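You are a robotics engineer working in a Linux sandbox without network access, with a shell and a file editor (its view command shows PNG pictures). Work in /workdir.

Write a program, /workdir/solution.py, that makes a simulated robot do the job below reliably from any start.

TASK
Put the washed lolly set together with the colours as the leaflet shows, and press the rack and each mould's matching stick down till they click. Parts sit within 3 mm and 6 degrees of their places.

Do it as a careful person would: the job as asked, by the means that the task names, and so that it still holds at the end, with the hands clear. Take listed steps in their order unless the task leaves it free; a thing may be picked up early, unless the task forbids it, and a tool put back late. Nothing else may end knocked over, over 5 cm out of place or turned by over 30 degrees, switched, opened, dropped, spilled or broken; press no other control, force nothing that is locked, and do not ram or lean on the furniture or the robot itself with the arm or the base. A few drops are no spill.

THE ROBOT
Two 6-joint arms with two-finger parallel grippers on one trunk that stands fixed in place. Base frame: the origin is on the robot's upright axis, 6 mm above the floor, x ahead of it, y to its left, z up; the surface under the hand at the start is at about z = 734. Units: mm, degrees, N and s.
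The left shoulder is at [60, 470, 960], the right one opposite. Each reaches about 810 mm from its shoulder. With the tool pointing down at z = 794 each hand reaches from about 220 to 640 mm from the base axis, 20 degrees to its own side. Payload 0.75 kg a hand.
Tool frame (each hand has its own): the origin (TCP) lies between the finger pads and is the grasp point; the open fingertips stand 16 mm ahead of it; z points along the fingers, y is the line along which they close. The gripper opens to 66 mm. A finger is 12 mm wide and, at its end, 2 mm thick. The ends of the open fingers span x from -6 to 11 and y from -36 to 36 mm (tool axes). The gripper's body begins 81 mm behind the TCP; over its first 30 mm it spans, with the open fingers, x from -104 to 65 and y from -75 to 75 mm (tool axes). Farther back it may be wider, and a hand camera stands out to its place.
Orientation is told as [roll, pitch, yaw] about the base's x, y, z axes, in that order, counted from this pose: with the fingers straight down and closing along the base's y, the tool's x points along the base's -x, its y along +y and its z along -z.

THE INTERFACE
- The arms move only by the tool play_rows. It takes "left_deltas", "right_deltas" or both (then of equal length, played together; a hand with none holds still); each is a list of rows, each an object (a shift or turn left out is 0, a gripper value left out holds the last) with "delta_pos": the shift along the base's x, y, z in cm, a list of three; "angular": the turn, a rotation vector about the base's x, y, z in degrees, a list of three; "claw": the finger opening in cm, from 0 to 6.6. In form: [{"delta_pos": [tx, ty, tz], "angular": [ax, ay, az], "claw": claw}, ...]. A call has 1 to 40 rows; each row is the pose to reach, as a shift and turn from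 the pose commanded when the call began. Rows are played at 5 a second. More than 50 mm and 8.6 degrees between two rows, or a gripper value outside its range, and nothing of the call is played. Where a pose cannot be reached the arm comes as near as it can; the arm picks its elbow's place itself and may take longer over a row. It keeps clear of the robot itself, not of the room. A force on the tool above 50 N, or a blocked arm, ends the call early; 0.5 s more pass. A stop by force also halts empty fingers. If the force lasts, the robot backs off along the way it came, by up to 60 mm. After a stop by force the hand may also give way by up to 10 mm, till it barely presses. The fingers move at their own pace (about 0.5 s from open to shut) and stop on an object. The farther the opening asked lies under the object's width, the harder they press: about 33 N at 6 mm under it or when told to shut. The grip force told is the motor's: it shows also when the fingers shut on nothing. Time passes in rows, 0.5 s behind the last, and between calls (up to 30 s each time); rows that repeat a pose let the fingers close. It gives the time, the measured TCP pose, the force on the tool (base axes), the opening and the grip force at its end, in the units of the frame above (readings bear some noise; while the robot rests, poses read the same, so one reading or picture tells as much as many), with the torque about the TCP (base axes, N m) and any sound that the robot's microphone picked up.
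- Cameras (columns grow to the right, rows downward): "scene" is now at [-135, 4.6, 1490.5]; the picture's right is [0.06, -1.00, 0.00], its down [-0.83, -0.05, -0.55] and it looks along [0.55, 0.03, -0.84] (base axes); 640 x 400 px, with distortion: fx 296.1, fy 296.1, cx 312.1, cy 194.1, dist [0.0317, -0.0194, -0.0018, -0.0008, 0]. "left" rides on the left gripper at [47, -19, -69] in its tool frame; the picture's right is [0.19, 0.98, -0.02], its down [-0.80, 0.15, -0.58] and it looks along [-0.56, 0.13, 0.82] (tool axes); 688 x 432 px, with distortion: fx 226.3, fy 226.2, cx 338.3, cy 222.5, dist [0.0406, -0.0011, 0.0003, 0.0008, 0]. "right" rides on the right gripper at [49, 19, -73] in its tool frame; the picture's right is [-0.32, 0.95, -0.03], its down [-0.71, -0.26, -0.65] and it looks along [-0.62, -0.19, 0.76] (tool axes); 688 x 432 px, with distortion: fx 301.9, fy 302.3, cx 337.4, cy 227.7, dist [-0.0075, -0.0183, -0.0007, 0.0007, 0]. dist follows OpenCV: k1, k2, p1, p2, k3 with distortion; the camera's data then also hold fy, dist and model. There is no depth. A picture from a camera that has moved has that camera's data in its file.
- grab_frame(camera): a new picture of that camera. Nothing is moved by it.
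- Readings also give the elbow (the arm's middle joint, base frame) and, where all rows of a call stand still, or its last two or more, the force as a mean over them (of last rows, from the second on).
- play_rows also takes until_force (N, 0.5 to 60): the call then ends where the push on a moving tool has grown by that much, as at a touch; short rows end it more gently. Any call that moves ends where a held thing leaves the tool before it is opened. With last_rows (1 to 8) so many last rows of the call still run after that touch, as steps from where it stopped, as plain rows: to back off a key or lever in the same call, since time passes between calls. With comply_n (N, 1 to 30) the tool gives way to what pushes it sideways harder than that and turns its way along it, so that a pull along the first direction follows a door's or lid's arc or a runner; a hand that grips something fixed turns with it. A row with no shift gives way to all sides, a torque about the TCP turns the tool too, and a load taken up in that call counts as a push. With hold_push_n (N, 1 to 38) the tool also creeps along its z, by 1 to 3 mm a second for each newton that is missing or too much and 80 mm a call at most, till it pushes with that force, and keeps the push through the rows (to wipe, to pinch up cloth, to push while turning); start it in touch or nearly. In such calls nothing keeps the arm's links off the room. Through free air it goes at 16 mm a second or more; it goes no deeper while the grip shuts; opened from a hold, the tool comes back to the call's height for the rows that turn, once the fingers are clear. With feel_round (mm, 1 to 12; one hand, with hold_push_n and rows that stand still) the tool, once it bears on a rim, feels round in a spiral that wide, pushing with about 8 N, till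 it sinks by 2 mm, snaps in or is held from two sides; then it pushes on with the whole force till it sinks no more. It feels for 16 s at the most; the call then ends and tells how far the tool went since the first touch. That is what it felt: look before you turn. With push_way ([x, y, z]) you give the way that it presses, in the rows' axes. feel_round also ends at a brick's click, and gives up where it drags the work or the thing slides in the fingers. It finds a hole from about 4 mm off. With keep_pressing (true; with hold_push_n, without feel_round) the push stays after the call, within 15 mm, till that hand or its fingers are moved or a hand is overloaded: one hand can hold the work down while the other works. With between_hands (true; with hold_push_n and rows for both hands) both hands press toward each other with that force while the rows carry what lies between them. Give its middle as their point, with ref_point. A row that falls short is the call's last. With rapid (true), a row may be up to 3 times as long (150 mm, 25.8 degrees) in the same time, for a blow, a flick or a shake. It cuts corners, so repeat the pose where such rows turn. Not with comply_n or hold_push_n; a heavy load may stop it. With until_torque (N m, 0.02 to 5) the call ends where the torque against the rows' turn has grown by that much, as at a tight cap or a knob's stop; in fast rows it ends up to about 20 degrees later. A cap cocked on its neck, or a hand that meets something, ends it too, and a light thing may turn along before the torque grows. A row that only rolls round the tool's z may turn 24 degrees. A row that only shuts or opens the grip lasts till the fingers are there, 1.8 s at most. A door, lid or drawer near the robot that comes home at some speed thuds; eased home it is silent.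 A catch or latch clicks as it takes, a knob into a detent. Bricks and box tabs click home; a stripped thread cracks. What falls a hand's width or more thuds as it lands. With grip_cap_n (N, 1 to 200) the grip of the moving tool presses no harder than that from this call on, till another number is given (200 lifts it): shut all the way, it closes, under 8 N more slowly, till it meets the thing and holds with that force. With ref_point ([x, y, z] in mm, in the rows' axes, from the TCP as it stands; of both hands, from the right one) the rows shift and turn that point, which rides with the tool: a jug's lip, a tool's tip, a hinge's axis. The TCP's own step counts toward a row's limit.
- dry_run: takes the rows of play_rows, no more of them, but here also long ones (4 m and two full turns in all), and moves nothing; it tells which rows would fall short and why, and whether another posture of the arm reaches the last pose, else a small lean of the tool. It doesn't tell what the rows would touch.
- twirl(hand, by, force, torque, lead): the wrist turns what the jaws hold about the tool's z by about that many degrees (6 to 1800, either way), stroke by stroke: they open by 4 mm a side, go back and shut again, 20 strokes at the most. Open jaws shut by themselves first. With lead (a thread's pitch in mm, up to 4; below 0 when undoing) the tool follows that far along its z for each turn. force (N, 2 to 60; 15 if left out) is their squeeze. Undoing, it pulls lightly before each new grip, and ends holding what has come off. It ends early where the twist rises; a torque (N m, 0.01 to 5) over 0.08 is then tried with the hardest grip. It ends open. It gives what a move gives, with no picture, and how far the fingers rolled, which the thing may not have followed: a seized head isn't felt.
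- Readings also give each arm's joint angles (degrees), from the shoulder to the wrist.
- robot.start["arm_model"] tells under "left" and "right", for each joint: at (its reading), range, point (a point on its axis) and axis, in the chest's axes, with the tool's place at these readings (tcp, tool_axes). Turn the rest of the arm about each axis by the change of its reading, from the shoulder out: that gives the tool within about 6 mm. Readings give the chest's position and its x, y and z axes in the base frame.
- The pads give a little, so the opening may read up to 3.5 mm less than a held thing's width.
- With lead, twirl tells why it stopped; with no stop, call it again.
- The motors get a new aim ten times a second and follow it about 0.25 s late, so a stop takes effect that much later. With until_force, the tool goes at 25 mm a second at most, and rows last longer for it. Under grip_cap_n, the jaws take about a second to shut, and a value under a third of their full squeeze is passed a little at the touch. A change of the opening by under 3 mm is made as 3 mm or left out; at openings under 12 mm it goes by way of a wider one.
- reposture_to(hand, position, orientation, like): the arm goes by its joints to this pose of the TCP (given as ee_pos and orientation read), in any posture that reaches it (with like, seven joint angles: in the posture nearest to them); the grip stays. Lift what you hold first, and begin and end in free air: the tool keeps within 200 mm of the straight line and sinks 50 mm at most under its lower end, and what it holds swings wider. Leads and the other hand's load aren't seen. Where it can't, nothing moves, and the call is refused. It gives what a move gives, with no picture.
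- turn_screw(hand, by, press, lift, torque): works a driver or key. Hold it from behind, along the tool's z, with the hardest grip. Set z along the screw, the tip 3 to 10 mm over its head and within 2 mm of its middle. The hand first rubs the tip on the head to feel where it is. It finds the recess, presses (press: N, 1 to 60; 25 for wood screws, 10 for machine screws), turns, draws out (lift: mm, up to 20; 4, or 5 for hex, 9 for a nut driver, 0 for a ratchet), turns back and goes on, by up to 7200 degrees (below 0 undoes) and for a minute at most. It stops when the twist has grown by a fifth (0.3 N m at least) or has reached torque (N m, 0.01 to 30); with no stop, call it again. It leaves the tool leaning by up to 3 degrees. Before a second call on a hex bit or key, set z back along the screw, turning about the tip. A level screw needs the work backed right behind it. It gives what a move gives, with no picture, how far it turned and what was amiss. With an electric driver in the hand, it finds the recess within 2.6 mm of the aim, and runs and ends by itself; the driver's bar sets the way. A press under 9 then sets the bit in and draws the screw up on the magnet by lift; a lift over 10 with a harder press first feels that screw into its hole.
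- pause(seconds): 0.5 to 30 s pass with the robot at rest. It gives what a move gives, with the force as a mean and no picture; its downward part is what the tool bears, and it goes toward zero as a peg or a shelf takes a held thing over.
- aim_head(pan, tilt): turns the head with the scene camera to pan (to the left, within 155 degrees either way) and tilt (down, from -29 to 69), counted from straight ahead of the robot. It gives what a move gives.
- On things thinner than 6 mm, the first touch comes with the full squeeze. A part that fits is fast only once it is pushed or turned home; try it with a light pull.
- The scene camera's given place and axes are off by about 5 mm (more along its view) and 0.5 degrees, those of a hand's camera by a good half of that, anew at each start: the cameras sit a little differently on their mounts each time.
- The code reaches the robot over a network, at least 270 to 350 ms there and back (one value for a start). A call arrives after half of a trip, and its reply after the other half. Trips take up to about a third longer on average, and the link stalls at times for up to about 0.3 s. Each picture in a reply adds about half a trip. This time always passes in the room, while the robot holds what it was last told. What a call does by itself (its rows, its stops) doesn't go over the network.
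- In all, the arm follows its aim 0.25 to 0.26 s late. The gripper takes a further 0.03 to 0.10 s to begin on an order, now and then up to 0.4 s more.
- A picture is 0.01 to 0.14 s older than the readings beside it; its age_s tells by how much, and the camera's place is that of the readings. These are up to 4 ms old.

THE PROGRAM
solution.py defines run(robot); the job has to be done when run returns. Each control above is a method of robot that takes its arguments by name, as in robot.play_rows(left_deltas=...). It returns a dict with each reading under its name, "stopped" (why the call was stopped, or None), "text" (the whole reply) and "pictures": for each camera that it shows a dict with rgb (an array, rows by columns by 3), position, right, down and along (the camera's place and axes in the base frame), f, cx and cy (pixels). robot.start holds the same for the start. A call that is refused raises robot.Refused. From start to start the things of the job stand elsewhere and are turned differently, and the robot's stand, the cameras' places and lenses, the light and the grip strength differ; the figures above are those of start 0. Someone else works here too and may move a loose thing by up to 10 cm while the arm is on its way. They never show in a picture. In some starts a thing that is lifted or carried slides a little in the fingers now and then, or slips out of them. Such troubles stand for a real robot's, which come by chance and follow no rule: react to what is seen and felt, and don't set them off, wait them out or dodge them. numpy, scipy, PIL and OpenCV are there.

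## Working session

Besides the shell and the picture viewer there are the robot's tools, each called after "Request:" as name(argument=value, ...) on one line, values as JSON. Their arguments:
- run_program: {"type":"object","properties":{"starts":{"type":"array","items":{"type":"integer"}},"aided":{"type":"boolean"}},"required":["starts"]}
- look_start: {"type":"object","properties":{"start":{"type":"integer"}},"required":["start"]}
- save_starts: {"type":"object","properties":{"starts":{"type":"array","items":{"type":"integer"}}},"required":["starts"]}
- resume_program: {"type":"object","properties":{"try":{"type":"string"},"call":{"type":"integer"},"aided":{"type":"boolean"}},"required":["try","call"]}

Start 0 reads:
t: 0.0
left_ee_pos: [434.3, 293.1, 1012.9]
left_orientation: [0.4, 0.7, 0.0]
left_contact_force: [-0.7, -0.2, -0.2]
left_ft_torque: [0.04, -0.04, 0.03]
left_gripper_width: 65.9
left_grip_force: 0.2
left_joint angles: [25.3, 11.5, 0.0, 84.1, 0.0, 85.2, 25.3]
left_elbow: [166.8, 418.9, 1242.0]
right_ee_pos: [277.8, -82.2, 1054.6]
right_orientation: [-0.7, 0.3, 0.1]
right_contact_force: [0.2, -1.1, 1.1]
right_ft_torque: [0.04, -0.02, 0.0]
right_gripper_width: 65.9
right_grip_force: 0.1
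right_joint angles: [60.7, 17.9, 0.0, 66.9, 0.0, 96.0, 60.5]
right_elbow: [132.9, -339.9, 1227.0]
chest position: [0.0, 0.0, 960.0]
chest axes: [[1.0, 0.0, 0.0], [0.0, 1.0, 0.0], [0.0, 0.0, 1.0]]
head pan, tilt: [3.6, 56.8]
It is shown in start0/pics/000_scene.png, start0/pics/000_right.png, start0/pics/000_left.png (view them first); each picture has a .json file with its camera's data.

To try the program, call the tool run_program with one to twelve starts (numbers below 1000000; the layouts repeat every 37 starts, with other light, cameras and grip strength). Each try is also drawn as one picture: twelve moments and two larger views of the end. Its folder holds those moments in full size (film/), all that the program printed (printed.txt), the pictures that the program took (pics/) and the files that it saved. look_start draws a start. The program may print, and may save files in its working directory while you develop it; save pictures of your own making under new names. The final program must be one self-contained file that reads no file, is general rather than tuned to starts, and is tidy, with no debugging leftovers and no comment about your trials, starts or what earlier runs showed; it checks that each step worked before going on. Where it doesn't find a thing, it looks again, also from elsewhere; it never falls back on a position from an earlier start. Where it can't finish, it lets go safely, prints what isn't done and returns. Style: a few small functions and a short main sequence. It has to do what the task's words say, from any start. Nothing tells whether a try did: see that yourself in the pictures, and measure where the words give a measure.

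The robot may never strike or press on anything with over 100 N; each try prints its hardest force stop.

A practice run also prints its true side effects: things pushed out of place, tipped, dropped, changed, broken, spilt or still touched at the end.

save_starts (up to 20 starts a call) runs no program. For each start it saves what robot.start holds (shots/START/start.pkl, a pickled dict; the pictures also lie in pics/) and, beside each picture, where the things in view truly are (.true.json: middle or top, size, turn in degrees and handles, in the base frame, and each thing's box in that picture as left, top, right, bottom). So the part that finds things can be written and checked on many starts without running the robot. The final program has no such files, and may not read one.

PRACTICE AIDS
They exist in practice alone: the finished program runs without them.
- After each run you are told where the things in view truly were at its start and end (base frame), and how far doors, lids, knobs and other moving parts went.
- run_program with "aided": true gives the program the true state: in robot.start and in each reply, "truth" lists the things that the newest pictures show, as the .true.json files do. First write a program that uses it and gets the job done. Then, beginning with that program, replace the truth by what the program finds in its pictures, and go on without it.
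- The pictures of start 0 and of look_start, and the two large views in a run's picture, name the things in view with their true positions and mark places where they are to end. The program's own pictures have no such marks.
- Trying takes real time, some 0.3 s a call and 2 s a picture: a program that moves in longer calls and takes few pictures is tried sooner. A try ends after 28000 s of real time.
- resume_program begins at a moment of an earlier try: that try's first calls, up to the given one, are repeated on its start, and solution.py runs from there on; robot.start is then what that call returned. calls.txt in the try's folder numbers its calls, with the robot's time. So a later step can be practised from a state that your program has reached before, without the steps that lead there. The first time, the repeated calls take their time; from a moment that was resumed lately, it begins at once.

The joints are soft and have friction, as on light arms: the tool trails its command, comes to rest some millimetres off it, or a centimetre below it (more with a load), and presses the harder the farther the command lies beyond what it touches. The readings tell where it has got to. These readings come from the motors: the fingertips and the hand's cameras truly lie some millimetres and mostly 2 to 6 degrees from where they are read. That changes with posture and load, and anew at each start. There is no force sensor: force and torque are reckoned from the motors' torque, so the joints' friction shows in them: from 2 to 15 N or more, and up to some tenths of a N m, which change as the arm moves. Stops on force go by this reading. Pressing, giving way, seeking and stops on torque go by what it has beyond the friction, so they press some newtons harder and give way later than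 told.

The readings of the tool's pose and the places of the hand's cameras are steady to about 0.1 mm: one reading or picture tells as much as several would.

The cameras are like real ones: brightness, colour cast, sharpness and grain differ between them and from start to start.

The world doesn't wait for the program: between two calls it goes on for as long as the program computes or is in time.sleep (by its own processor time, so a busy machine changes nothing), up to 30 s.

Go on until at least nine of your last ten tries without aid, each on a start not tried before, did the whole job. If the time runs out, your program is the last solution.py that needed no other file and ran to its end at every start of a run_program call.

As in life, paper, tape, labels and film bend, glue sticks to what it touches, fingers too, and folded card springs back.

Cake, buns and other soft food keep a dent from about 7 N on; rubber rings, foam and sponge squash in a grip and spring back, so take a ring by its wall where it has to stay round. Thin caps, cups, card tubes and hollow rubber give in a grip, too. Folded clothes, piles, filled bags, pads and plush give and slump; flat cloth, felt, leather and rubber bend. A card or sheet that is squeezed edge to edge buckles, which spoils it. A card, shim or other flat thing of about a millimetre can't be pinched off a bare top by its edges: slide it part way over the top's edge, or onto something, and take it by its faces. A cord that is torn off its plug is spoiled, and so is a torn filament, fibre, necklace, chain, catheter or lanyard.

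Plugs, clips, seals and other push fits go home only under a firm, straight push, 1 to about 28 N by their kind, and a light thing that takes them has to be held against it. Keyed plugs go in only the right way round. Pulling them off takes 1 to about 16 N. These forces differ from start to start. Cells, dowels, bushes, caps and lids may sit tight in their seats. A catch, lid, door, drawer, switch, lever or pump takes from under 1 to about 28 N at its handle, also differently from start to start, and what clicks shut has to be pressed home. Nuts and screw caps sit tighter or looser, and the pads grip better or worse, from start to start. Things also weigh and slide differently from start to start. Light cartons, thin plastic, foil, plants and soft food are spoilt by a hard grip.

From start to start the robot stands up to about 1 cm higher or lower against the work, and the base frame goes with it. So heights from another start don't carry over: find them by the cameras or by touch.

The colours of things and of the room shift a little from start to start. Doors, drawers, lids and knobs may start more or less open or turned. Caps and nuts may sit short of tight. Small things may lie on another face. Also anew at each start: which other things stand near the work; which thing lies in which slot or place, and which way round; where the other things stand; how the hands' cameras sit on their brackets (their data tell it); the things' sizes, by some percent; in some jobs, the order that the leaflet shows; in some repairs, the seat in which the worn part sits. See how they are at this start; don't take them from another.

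```bash
cd /workdir && ls -laR . | head -50 && cat start0/pics/*.json; nproc; free -g; python3 -c "import cv2, scipy, numpy; print(cv2.__version__, scipy.__version__, numpy.__version__)"; pip list 2>/dev/null
```

```text
.:
total 16
drwxr-xr-x  4 agent agent 4096 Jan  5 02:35 .
drwxr-xr-x 22 root  root  4096 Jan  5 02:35 ..
drwxr-xr-x  2 agent agent 4096 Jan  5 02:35 pics
drwxr-xr-x  3 agent agent 4096 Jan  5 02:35 start0

./pics:
total 8
drwxr-xr-x 2 agent agent 4096 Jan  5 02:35 .
drwxr-xr-x 4 agent agent 4096 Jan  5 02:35 ..

./start0:
total 12
drwxr-xr-x 3 agent agent 4096 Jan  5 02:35 .
drwxr-xr-x 4 agent agent 4096 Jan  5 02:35 ..
drwxr-xr-x 2 agent agent 4096 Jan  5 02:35 pics

./start0/pics:
total 1168
drwxr-xr-x 2 agent agent   4096 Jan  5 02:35 .
drwxr-xr-x 3 agent agent   4096 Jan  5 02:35 ..
-rw-r--r-- 1 agent agent    274 Jan  1  1970 000_left.json
-rw-r--r-- 1 agent agent 381822 Jan  1  1970 000_left.png
-rw-r--r-- 1 agent agent    277 Jan  1  1970 000_right.json
-rw-r--r-- 1 agent agent 456679 Jan  1  1970 000_right.png
-rw-r--r-- 1 agent agent    272 Jan  1  1970 000_scene.json
-rw-r--r-- 1 agent agent 330733 Jan  1  1970 000_scene.png
{"position": [387.7, 274.7, 1081.8], "right": [-0.1943, 0.9805, 0.0318], "down": [0.8094, 0.1419, 0.5699], "along": [0.5542, 0.1365, -0.8211], "f": 226.3, "cx": 338.3, "cy": 222.5, "fy": 226.2, "dist": [0.0406, -0.0011, 0.0003, 0.0008, 0], "model": "radial", "age_s": 0.028}{"position": [229.2, -62.6, 1128.0], "right": [0.3141, 0.9493, 0.0134], "down": [0.7192, -0.2471, 0.6495], "along": [0.6198, -0.1944, -0.7603], "f": 301.9, "cx": 337.4, "cy": 227.7, "fy": 302.3, "dist": [-0.0075, -0.0183, -0.0007, 0.0007, 0], "model": "radial", "age_s": 0.044}{"position": [-135.0, 4.6, 1490.5], "right": [0.0634, -0.998, 0.0], "down": [-0.8347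, -0.053, -0.5481], "along": [0.547, 0.0347, -0.8364], "f": 296.1, "cx": 312.1, "cy": 194.1, "fy": 296.1, "dist": [0.0317, -0.0194, -0.0018, -0.0008, 0], "model": "radial", "age_s": 0.038}2
               total        used        free      shared  buff/cache   available
Mem:               3           0           3           0           0           3
Swap:              0           0           0
4.12.0 1.16.1 2.3.5
```

View /workdir/start0/pics/000_scene.png

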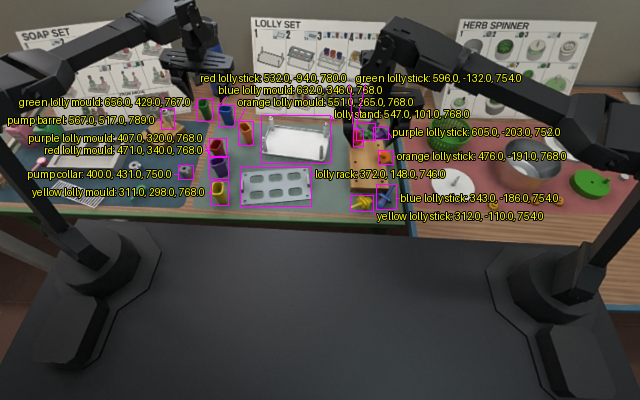

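View /workdir/start0/pics/000_right.png

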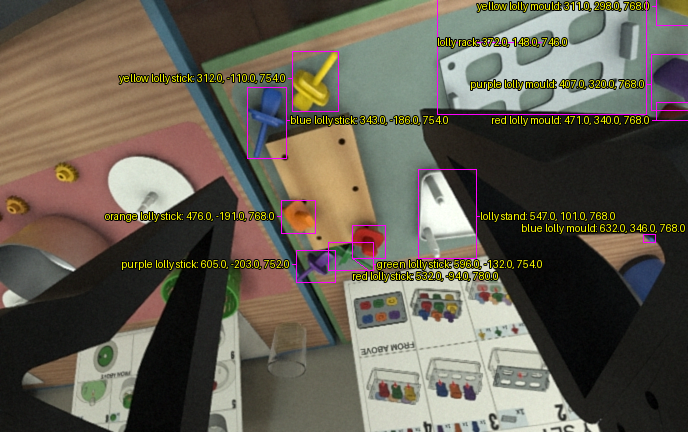

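View /workdir/start0/pics/000_left.png

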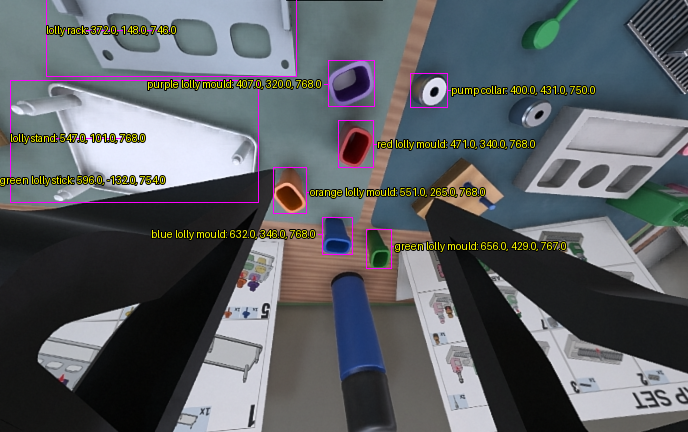

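Request:
save_starts(starts=[0,1,2,3,4,5,6,7,8,9,10,11,12,13,14,15,16,17,18,19])

```text
shots/0: start.pkl, pics/000_scene.true.json, pics/000_right.true.json, pics/000_left.true.json
shots/1: start.pkl, pics/000_scene.true.json, pics/000_right.true.json, pics/000_left.true.json
shots/2: start.pkl, pics/000_scene.true.json, pics/000_right.true.json, pics/000_left.true.json
shots/3: start.pkl, pics/000_scene.true.json, pics/000_right.true.json, pics/000_left.true.json
shots/4: start.pkl, pics/000_scene.true.json, pics/000_right.true.json, pics/000_left.true.json
shots/5: start.pkl, pics/000_scene.true.json, pics/000_right.true.json, pics/000_left.true.json
shots/6: start.pkl, pics/000_scene.true.json, pics/000_right.true.json, pics/000_left.true.json
shots/7: start.pkl, pics/000_scene.true.json, pics/000_right.true.json, pics/000_left.true.json
shots/8: start.pkl, pics/000_scene.true.json, pics/000_right.true.json, pics/000_left.true.json
shots/9: start.pkl, pics/000_scene.true.json, pics/000_right.true.json, pics/000_left.true.json
shots/10: start.pkl, pics/000_scene.true.json, pics/000_right.true.json, pics/000_left.true.json
shots/11: start.pkl, pics/000_scene.true.json, pics/000_right.true.json, pics/000_left.true.json
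shots/12: start.pkl, pics/000_scene.true.json, pics/000_right.true.json, pics/000_left.true.json
shots/13: start.pkl, pics/000_scene.true.json, pics/000_right.true.json, pics/000_left.true.json
shots/14: start.pkl, pics/000_scene.true.json, pics/000_right.true.json, pics/000_left.true.json
shots/15: start.pkl, pics/000_scene.true.json, pics/000_right.true.json, pics/000_left.true.json
shots/16: start.pkl, pics/000_scene.true.json, pics/000_right.true.json, pics/000_left.true.json
shots/17: start.pkl, pics/000_scene.true.json, pics/000_right.true.json, pics/000_left.true.json
shots/18: start.pkl, pics/000_scene.true.json, pics/000_right.true.json, pics/000_left.true.json
shots/19: start.pkl, pics/000_scene.true.json, pics/000_right.true.json, pics/000_left.true.json
```

Request:
look_start(start=1)

```text
t: 0.0
left_ee_pos: [329.0, 132.1, 1052.7]
left_orientation: [0.6, 0.5, 0.0]
left_contact_force: [-0.1, -0.6, 0.1]
left_ft_torque: [-0.01, -0.02, -0.03]
left_gripper_width: 66.0
left_grip_force: 0.1
left_joint angles: [51.5, 15.0, 0.0, 71.5, 0.1, 94.3, 51.4]
left_elbow: [143.8, 364.0, 1234.1]
right_ee_pos: [389.0, -152.8, 966.8]
right_orientation: [-0.6, 0.5, 0.1]
right_contact_force: [-0.4, 0.4, -0.2]
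right_ft_torque: [0.0, -0.04, 0.0]
right_gripper_width: 66.0
right_grip_force: 0.0
right_joint angles: [44.0, 21.2, 0.0, 78.6, 0.0, 80.9, 43.9]
right_elbow: [178.0, -355.9, 1218.0]
chest position: [0.0, -0.0, 960.3]
chest axes: [[1.0, 0.0, 0.0], [0.0, 1.0, 0.0], [0.0, 0.0, 1.0]]
head pan, tilt: [2.9, 61.2]
pictures: runs/002_start1/pics/000_scene.png, runs/002_start1/pics/000_right.png, runs/002_start1/pics/000_left.png
```

Request:
save_starts(starts=[20,21,22,23,24,25,26,27,28,29,30,31,32,33,34,35,36])

```text
shots/20: start.pkl, pics/000_scene.true.json, pics/000_right.true.json, pics/000_left.true.json
shots/21: start.pkl, pics/000_scene.true.json, pics/000_right.true.json, pics/000_left.true.json
shots/22: start.pkl, pics/000_scene.true.json, pics/000_right.true.json, pics/000_left.true.json
shots/23: start.pkl, pics/000_scene.true.json, pics/000_right.true.json, pics/000_left.true.json
shots/24: start.pkl, pics/000_scene.true.json, pics/000_right.true.json, pics/000_left.true.json
shots/25: start.pkl, pics/000_scene.true.json, pics/000_right.true.json, pics/000_left.true.json
shots/26: start.pkl, pics/000_scene.true.json, pics/000_right.true.json, pics/000_left.true.json
shots/27: start.pkl, pics/000_scene.true.json, pics/000_right.true.json, pics/000_left.true.json
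shots/28: start.pkl, pics/000_scene.true.json, pics/000_right.true.json, pics/000_left.true.json
shots/29: start.pkl, pics/000_scene.true.json, pics/000_right.true.json, pics/000_left.true.json
shots/30: start.pkl, pics/000_scene.true.json, pics/000_right.true.json, pics/000_left.true.json
shots/31: start.pkl, pics/000_scene.true.json, pics/000_right.true.json, pics/000_left.true.json
shots/32: start.pkl, pics/000_scene.true.json, pics/000_right.true.json, pics/000_left.true.json
shots/33: start.pkl, pics/000_scene.true.json, pics/000_right.true.json, pics/000_left.true.json
shots/34: start.pkl, pics/000_scene.true.json, pics/000_right.true.json, pics/000_left.true.json
shots/35: start.pkl, pics/000_scene.true.json, pics/000_right.true.json, pics/000_left.true.json
shots/36: start.pkl, pics/000_scene.true.json, pics/000_right.true.json, pics/000_left.true.json
```

```bash
cd /workdir && ls shots/0 shots/0/pics; cat shots/0/pics/000_scene.true.json; echo; python3 -c "
import pickle
d=pickle.load(open('shots/0/start.pkl','rb'))
for k,v in d.items():
    if k=='pictures':
        for c,p in v.items(): print(c,{a:(b if a!='rgb' else b.shape) for a,b in p.items()})
    else: print(k,repr(v))
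"; which gcc g++ cc; python3 --version; python3 -c "help('modules')" 2>/dev/null | tail -80
```

```text
shots/0:
pics
start.pkl

shots/0/pics:
000_left.json
000_left.png
000_left.true.json
000_right.json
000_right.png
000_right.true.json
000_scene.json
000_scene.png
000_scene.true.json
{"time_s": 0.0, "things": [{"name": "lolly stand", "centre": [547.0, 101.0, 768.0], "size": [216.0, 131.0, 69.0], "yaw": -96.0, "tilt": 0, "foot_top_z": [734.0, 803.0], "box": [261, 115, 330, 163]}, {"name": "yellow lolly mould", "centre": [311.0, 298.0, 768.0], "size": [44.0, 32.0, 68.0], "yaw": -173.0, "tilt": 0, "foot_top_z": [734.0, 802.0], "box": [211, 181, 228, 205]}, {"name": "green lolly mould", "centre": [656.0, 429.0, 767.0], "size": [44.0, 32.0, 68.0], "yaw": -172.0, "tilt": 0, "foot_top_z": [733.0, 801.0], "box": [197, 98, 212, 121]}, {"name": "red lolly mould", "centre": [471.0, 340.0, 768.0], "size": [44.0, 32.0, 68.0], "yaw": -12.0, "tilt": 0, "foot_top_z": [734.0, 802.0], "box": [209, 138, 226, 157]}, {"name": "purple lolly mould", "centre": [407.0, 320.0, 768.0], "size": [44.0, 32.0, 68.0], "yaw": -59.0, "tilt": 0, "foot_top_z": [734.0, 802.0], "box": [209, 156, 228, 178]}, {"name": "orange lolly mould", "centre": [551.0, 265.0, 768.0], "size": [44.0, 32.0, 68.0], "yaw": -140.0, "tilt": 0, "foot_top_z": [734.0, 802.0], "box": [238, 121, 253, 145]}, {"name": "blue lolly mould", "centre": [632.0, 346.0, 768.0], "size": [44.0, 32.0, 68.0], "yaw": -94.0, "tilt": 0, "foot_top_z": [734.0, 802.0], "box": [218, 105, 234, 126]}, {"name": "lolly rack", "centre": [372.0, 148.0, 746.0], "size": [210.0, 120.0, 25.0], "yaw": 99.0, "tilt": 0, "foot_top_z": [734.0, 759.0], "box": [240, 167, 311, 206]}, {"name": "yellow lolly stick", "centre": [312.0, -110.0, 754.0], "size": [46.0, 34.0,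 85.0], "yaw": 40.0, "tilt": 112, "foot_top_z": [722.0, 785.0], "box": [350, 195, 373, 211]}, {"name": "green lolly stick", "centre": [596.0, -132.0, 754.0], "size": [46.0, 34.0, 85.0], "yaw": -38.0, "tilt": 112, "foot_top_z": [722.0, 785.0], "box": [356, 123, 375, 140]}, {"name": "red lolly stick", "centre": [532.0, -94.0, 780.0], "size": [46.0, 34.0, 85.0], "yaw": 54.0, "tilt": 0, "foot_top_z": [738.0, 823.0], "box": [353, 129, 363, 146]}, {"name": "purple lolly stick", "centre": [605.0, -203.0, 752.0], "size": [46.0, 34.0, 85.0], "yaw": -153.0, "tilt": 98, "foot_top_z": [730.0, 775.0], "box": [373, 127, 388, 139]}, {"name": "orange lolly stick", "centre": [476.0, -191.0, 768.0], "size": [46.0, 34.0, 85.0], "yaw": 13.0, "tilt": 40, "foot_top_z": [724.0, 811.0], "box": [378, 150, 393, 164]}, {"name": "blue lolly stick", "centre": [343.0, -186.0, 754.0], "size": [46.0, 34.0, 85.0], "yaw": -125.0, "tilt": 112, "foot_top_z": [722.0, 785.0], "box": [376, 184, 396, 209]}, {"name": "pump collar", "centre": [400.0, 431.0, 750.0], "size": [34.0, 34.0, 32.0], "yaw": 91.0, "tilt": 0, "foot_top_z": [734.0, 765.0], "box": [178, 165, 193, 179]}, {"name": "pump barrel", "centre": [567.0, 517.0, 789.0], "size": [25.0, 25.0, 102.0], "yaw": -117.0, "tilt": 0, "foot_top_z": [738.0, 840.0], "box": [161, 108, 174, 129]}]}
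stopped None
text 't: 0.0\nleft_ee_pos: [434.3, 293.1, 1012.9]\nleft_orientation: [0.4, 0.7, 0.0]\nleft_contact_force: [-0.7, -0.2, -0.2]\nleft_ft_torque: [0.04, -0.04, 0.03]\nleft_gripper_width: 65.9\nleft_grip_force: 0.2\nleft_joint angles: [25.3, 11.5, 0.0, 84.1, 0.0, 85.2, 25.3]\nleft_elbow: [166.8, 418.9, 1242.0]\nright_ee_pos: [277.8, -82.2, 1054.6]\nright_orientation: [-0.7, 0.3, 0.1]\nright_contact_force: [0.2, -1.1, 1.1]\nright_ft_torque: [0.04, -0.02, 0.0]\nright_gripper_width: 65.9\nright_grip_force: 0.1\nright_joint angles: [60.7, 17.9, 0.0, 66.9, 0.0, 96.0, 60.5]\nright_elbow: [132.9, -339.9, 1227.0]\nchest position: [0.0, 0.0, 960.0]\nchest axes: [[1.0, 0.0, 0.0], [0.0, 1.0, 0.0], [0.0, 0.0, 1.0]]\nhead pan, tilt: [3.6, 56.8]'
t 0.0
left_ee_pos [434.3, 293.1, 1012.9]
left_orientation [0.4, 0.7, 0.0]
left_contact_force [-0.7, -0.2, -0.2]
left_ft_torque [0.04, -0.04, 0.03]
left_gripper_width 65.9
left_grip_force 0.2
left_joint angles [25.3, 11.5, 0.0, 84.1, 0.0, 85.2, 25.3]
left_elbow [166.8, 418.9, 1242.0]
right_ee_pos [277.8, -82.2, 1054.6]
right_orientation [-0.7, 0.3, 0.1]
right_contact_force [0.2, -1.1, 1.1]
right_ft_torque [0.04, -0.02, 0.0]
right_gripper_width 65.9
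right_grip_force 0.1
right_joint angles [60.7, 17.9, 0.0, 66.9, 0.0, 96.0, 60.5]
right_elbow [132.9, -339.9, 1227.0]
chest position [0.0, 0.0, 960.0]
chest axes [[1.0, 0.0, 0.0], [0.0, 1.0, 0.0], [0.0, 0.0, 1.0]]
head pan, tilt [3.6, 56.8]
scene {'position': array([-135. ,    4.6, 1490.5]), 'right': array([ 0.0634, -0.998 ,  0.    ]), 'down': array([-0.8347, -0.053 , -0.5481]), 'along': array([ 0.547 ,  0.0347, -0.8364]), 'f': 296.1, 'cx': 312.1, 'cy': 194.1, 'fy': 296.1, 'dist': array([ 0.0317, -0.0194, -0.0018, -0.0008,  0.    ]), 'model': 'radial', 'age_s': 0.038, 'rgb': (400, 640, 3)}
right {'position': array([ 229.2,  -62.6, 1128. ]), 'right': array([0.3141, 0.9493, 0.0134]), 'down': array([ 0.7192, -0.2471,  0.6495]), 'along': array([ 0.6198, -0.1944, -0.7603]), 'f': 301.9, 'cx': 337.4, 'cy': 227.7, 'fy': 302.3, 'dist': array([-0.0075, -0.0183, -0.0007,  0.0007,  0.    ]), 'model': 'radial', 'age_s': 0.044, 'rgb': (432, 688, 3)}
left {'position': array([ 387.7,  274.7, 1081.8]), 'right': array([-0.1943,  0.9805,  0.0318]), 'down': array([0.8094, 0.1419, 0.5699]), 'along': array([ 0.5542,  0.1365, -0.8211]), 'f': 226.3, 'cx': 338.3, 'cy': 222.5, 'fy': 226.2, 'dist': array([ 0.0406, -0.0011,  0.0003,  0.0008,  0.    ]), 'model': 'radial', 'age_s': 0.028, 'rgb': (432, 688, 3)}
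arm_model {'left': {'at': [25.32, 11.52, 0.0, 84.1, -0.03, 85.25, 25.27], 'range': [[-175.0, 175.0], [-104.0, 70.0], [0.0, 0.0], [2.0, 178.0], [-175.0, 175.0], [-105.0, 126.0], [-175.0, 175.0]], 'point': [[60.0, 470.0, -48.0], [60.0, 470.0, 0.0], [60.0, 470.0, 0.0], [166.9, 419.4, 282.1], [346.8, 334.3, 262.5], [436.8, 291.8, 252.7], [435.4, 292.5, 147.9]], 'axis': [[0.0, 0.0, -1.0], [0.4276, 0.904, 0.0], [0.0, 0.0, 0.0], [0.4276, 0.904, 0.0], [-0.8996, 0.4255, 0.098], [0.4276, 0.904, 0.0005], [0.0135, -0.0069, 0.9999]], 'slides': [False, False, False, False, False, False, False], 'tcp': [434.2, 293.1, 52.9], 'tool_axes': [[-0.9999, 0.0001, 0.0127], [0.0002, 1.0, 0.0069], [-0.0127, 0.0069, -0.9999]]}, 'right': {'at': [60.68, 17.88, 0.0, 66.94, -0.01, 95.99, 60.53], 'range': [[-175.0, 175.0], [-104.0, 70.0], [0.0, 0.0], [2.0, 178.0], [-175.0, 175.0], [-105.0, 126.0], [-175.0, 175.0]], 'point': [[60.0, -470.0, -48.1], [60.0, -470.0, 0.0], [60.0, -470.0, 0.0], [132.9, -340.3, 267.2], [230.4, -166.6, 285.3], [279.2, -79.8, 294.3], [278.4, -81.1, 189.6]], 'axis': [[0.0, 0.0, 1.0], [-0.8719, 0.4897, 0.0], [0.0, 0.0, 0.0], [-0.8719, 0.4897, 0.0], [0.4877, 0.8683, 0.0903], [-0.8719, 0.4897, -0.0001], [-0.0068, -0.0124, -0.9999]], 'slides': [False, False, False, False, False, False, False], 'tcp': [277.9, -82.2, 94.6], 'tool_axes': [[-1.0, -0.0017, 0.0061], [-0.0018, 0.9999, -0.0124], [-0.006, -0.0124, -0.9999]]}}
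Python 3.13.15
__future__          _string             fileinput           resource
__hello__           _strptime           fnmatch             rlcompleter
__phello__          _struct             fractions           robot_link
_abc                _suggestions        fsspec              runpy
_aix_support        _symtable           ftplib              sched
_android_support    _sysconfig          functools           scipy
_apple_support      _sysconfigdata__linux_x86_64-linux-gnu gc                  secrets
_ast                _testbuffer         genericpath         select
_asyncio            _testcapi           getopt              selectors
_bisect             _testclinic         getpass             shelve
_blake2             _testclinic_limited gettext             shlex
_bz2                _testexternalinspection glfw                shutil
_codecs             _testimportmultiple glob                signal
_codecs_cn          _testinternalcapi   graphlib            site
_codecs_hk          _testlimitedcapi    grp                 smtplib
_codecs_iso2022     _testmultiphase     gzip                socket
_codecs_jp          _testsinglephase    hashlib             socketserver
_codecs_kr          _thread             heapq               sqlite3
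_codecs_tw          _threading_local    hmac                sre_compile
_collections        _tokenize           html                sre_constants
_collections_abc    _tracemalloc        http                sre_parse
_colorize           _typing             idlelib             ssl
_compat_pickle      _uuid               imaplib             stat
_compression        _warnings           importlib           statistics
_contextvars        _weakref            importlib_resources string
_csv                _weakrefset         inspect             stringprep
_ctypes             _xxtestfuzz         io                  struct
_ctypes_test        _zoneinfo           ipaddress           subprocess
_curses             abc                 itertools           symtable
_curses_panel       absl                json                sys
_datetime           antigravity         keyword             sysconfig
_dbm                argparse            linecache           syslog
_decimal            array               locale              tabnanny
_elementtree        ast                 logging             tarfile
_functools          asyncio             lzma                tempfile
_gdbm               atexit              mailbox             termios
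_hashlib            base64              marshal             test
_heapq              bdb                 math                textwrap
_imp                binascii            mimetypes           this
_interpchannels     bisect              mmap                threading
_interpqueues       builtins            modulefinder        time
_interpreters       bz2                 mujoco              timeit
_io                 cProfile            multiprocessing     tkinter
_ios_support        calendar            netrc               token
_json               cmath               ntpath              tokenize
_locale             cmd                 nturl2path          tomllib
_lsprof             code                numbers             trace
_lzma               codecs              numpy               traceback
_markupbase         codeop              opcode              tracemalloc
_md5                collections         operator            tty
_multibytecodec     colorsys            optparse            turtle
_multiprocessing    compileall          os                  turtledemo
_opcode             concurrent          pathlib             types
_opcode_metadata    configparser        pdb                 typing
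_operator           contextlib          pickle              typing_extensions
_osx_support        contextvars         pickletools         unicodedata
_pickle             copy                pkgutil             unittest
_posixshmem         copyreg             platform            urllib
_posixsubprocess    csv                 plistlib            uuid
_py_abc             ctypes              poplib              venv
_pydatetime         curses              posix               warnings
_pydecimal          cv2                 posixpath           wave
_pyio               dataclasses         pprint              weakref
_pylong             datetime            profile             webbrowser
_pyrepl             dbm                 pstats              wsgiref
_queue              decimal             pty                 xml
_random             difflib             pwd                 xmlrpc
_sha1               dis                 py_compile          xxlimited
_sha2               doctest             pyclbr              xxlimited_35
_sha3               email               pydoc               xxsubtype
_signal             encodings           pydoc_data          zipapp
_sitebuiltins       ensurepip           pyexpat             zipfile
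_socket             enum                queue               zipimport
_sqlite3            errno               quopri              zipp
_sre                etils               random              zlib
_ssl                faulthandler        re                  zoneinfo

Enter any module name to get more help.  Or, type "modules spam" to search
for modules whose name or summary contain the string "spam".
which: no gcc in (/usr/local/sbin:/usr/local/bin:/usr/sbin:/usr/bin:/sbin:/bin)
which: no g++ in (/usr/local/sbin:/usr/local/bin:/usr/sbin:/usr/bin:/sbin:/bin)
which: no cc in (/usr/local/sbin:/usr/local/bin:/usr/sbin:/usr/bin:/sbin:/bin)
```

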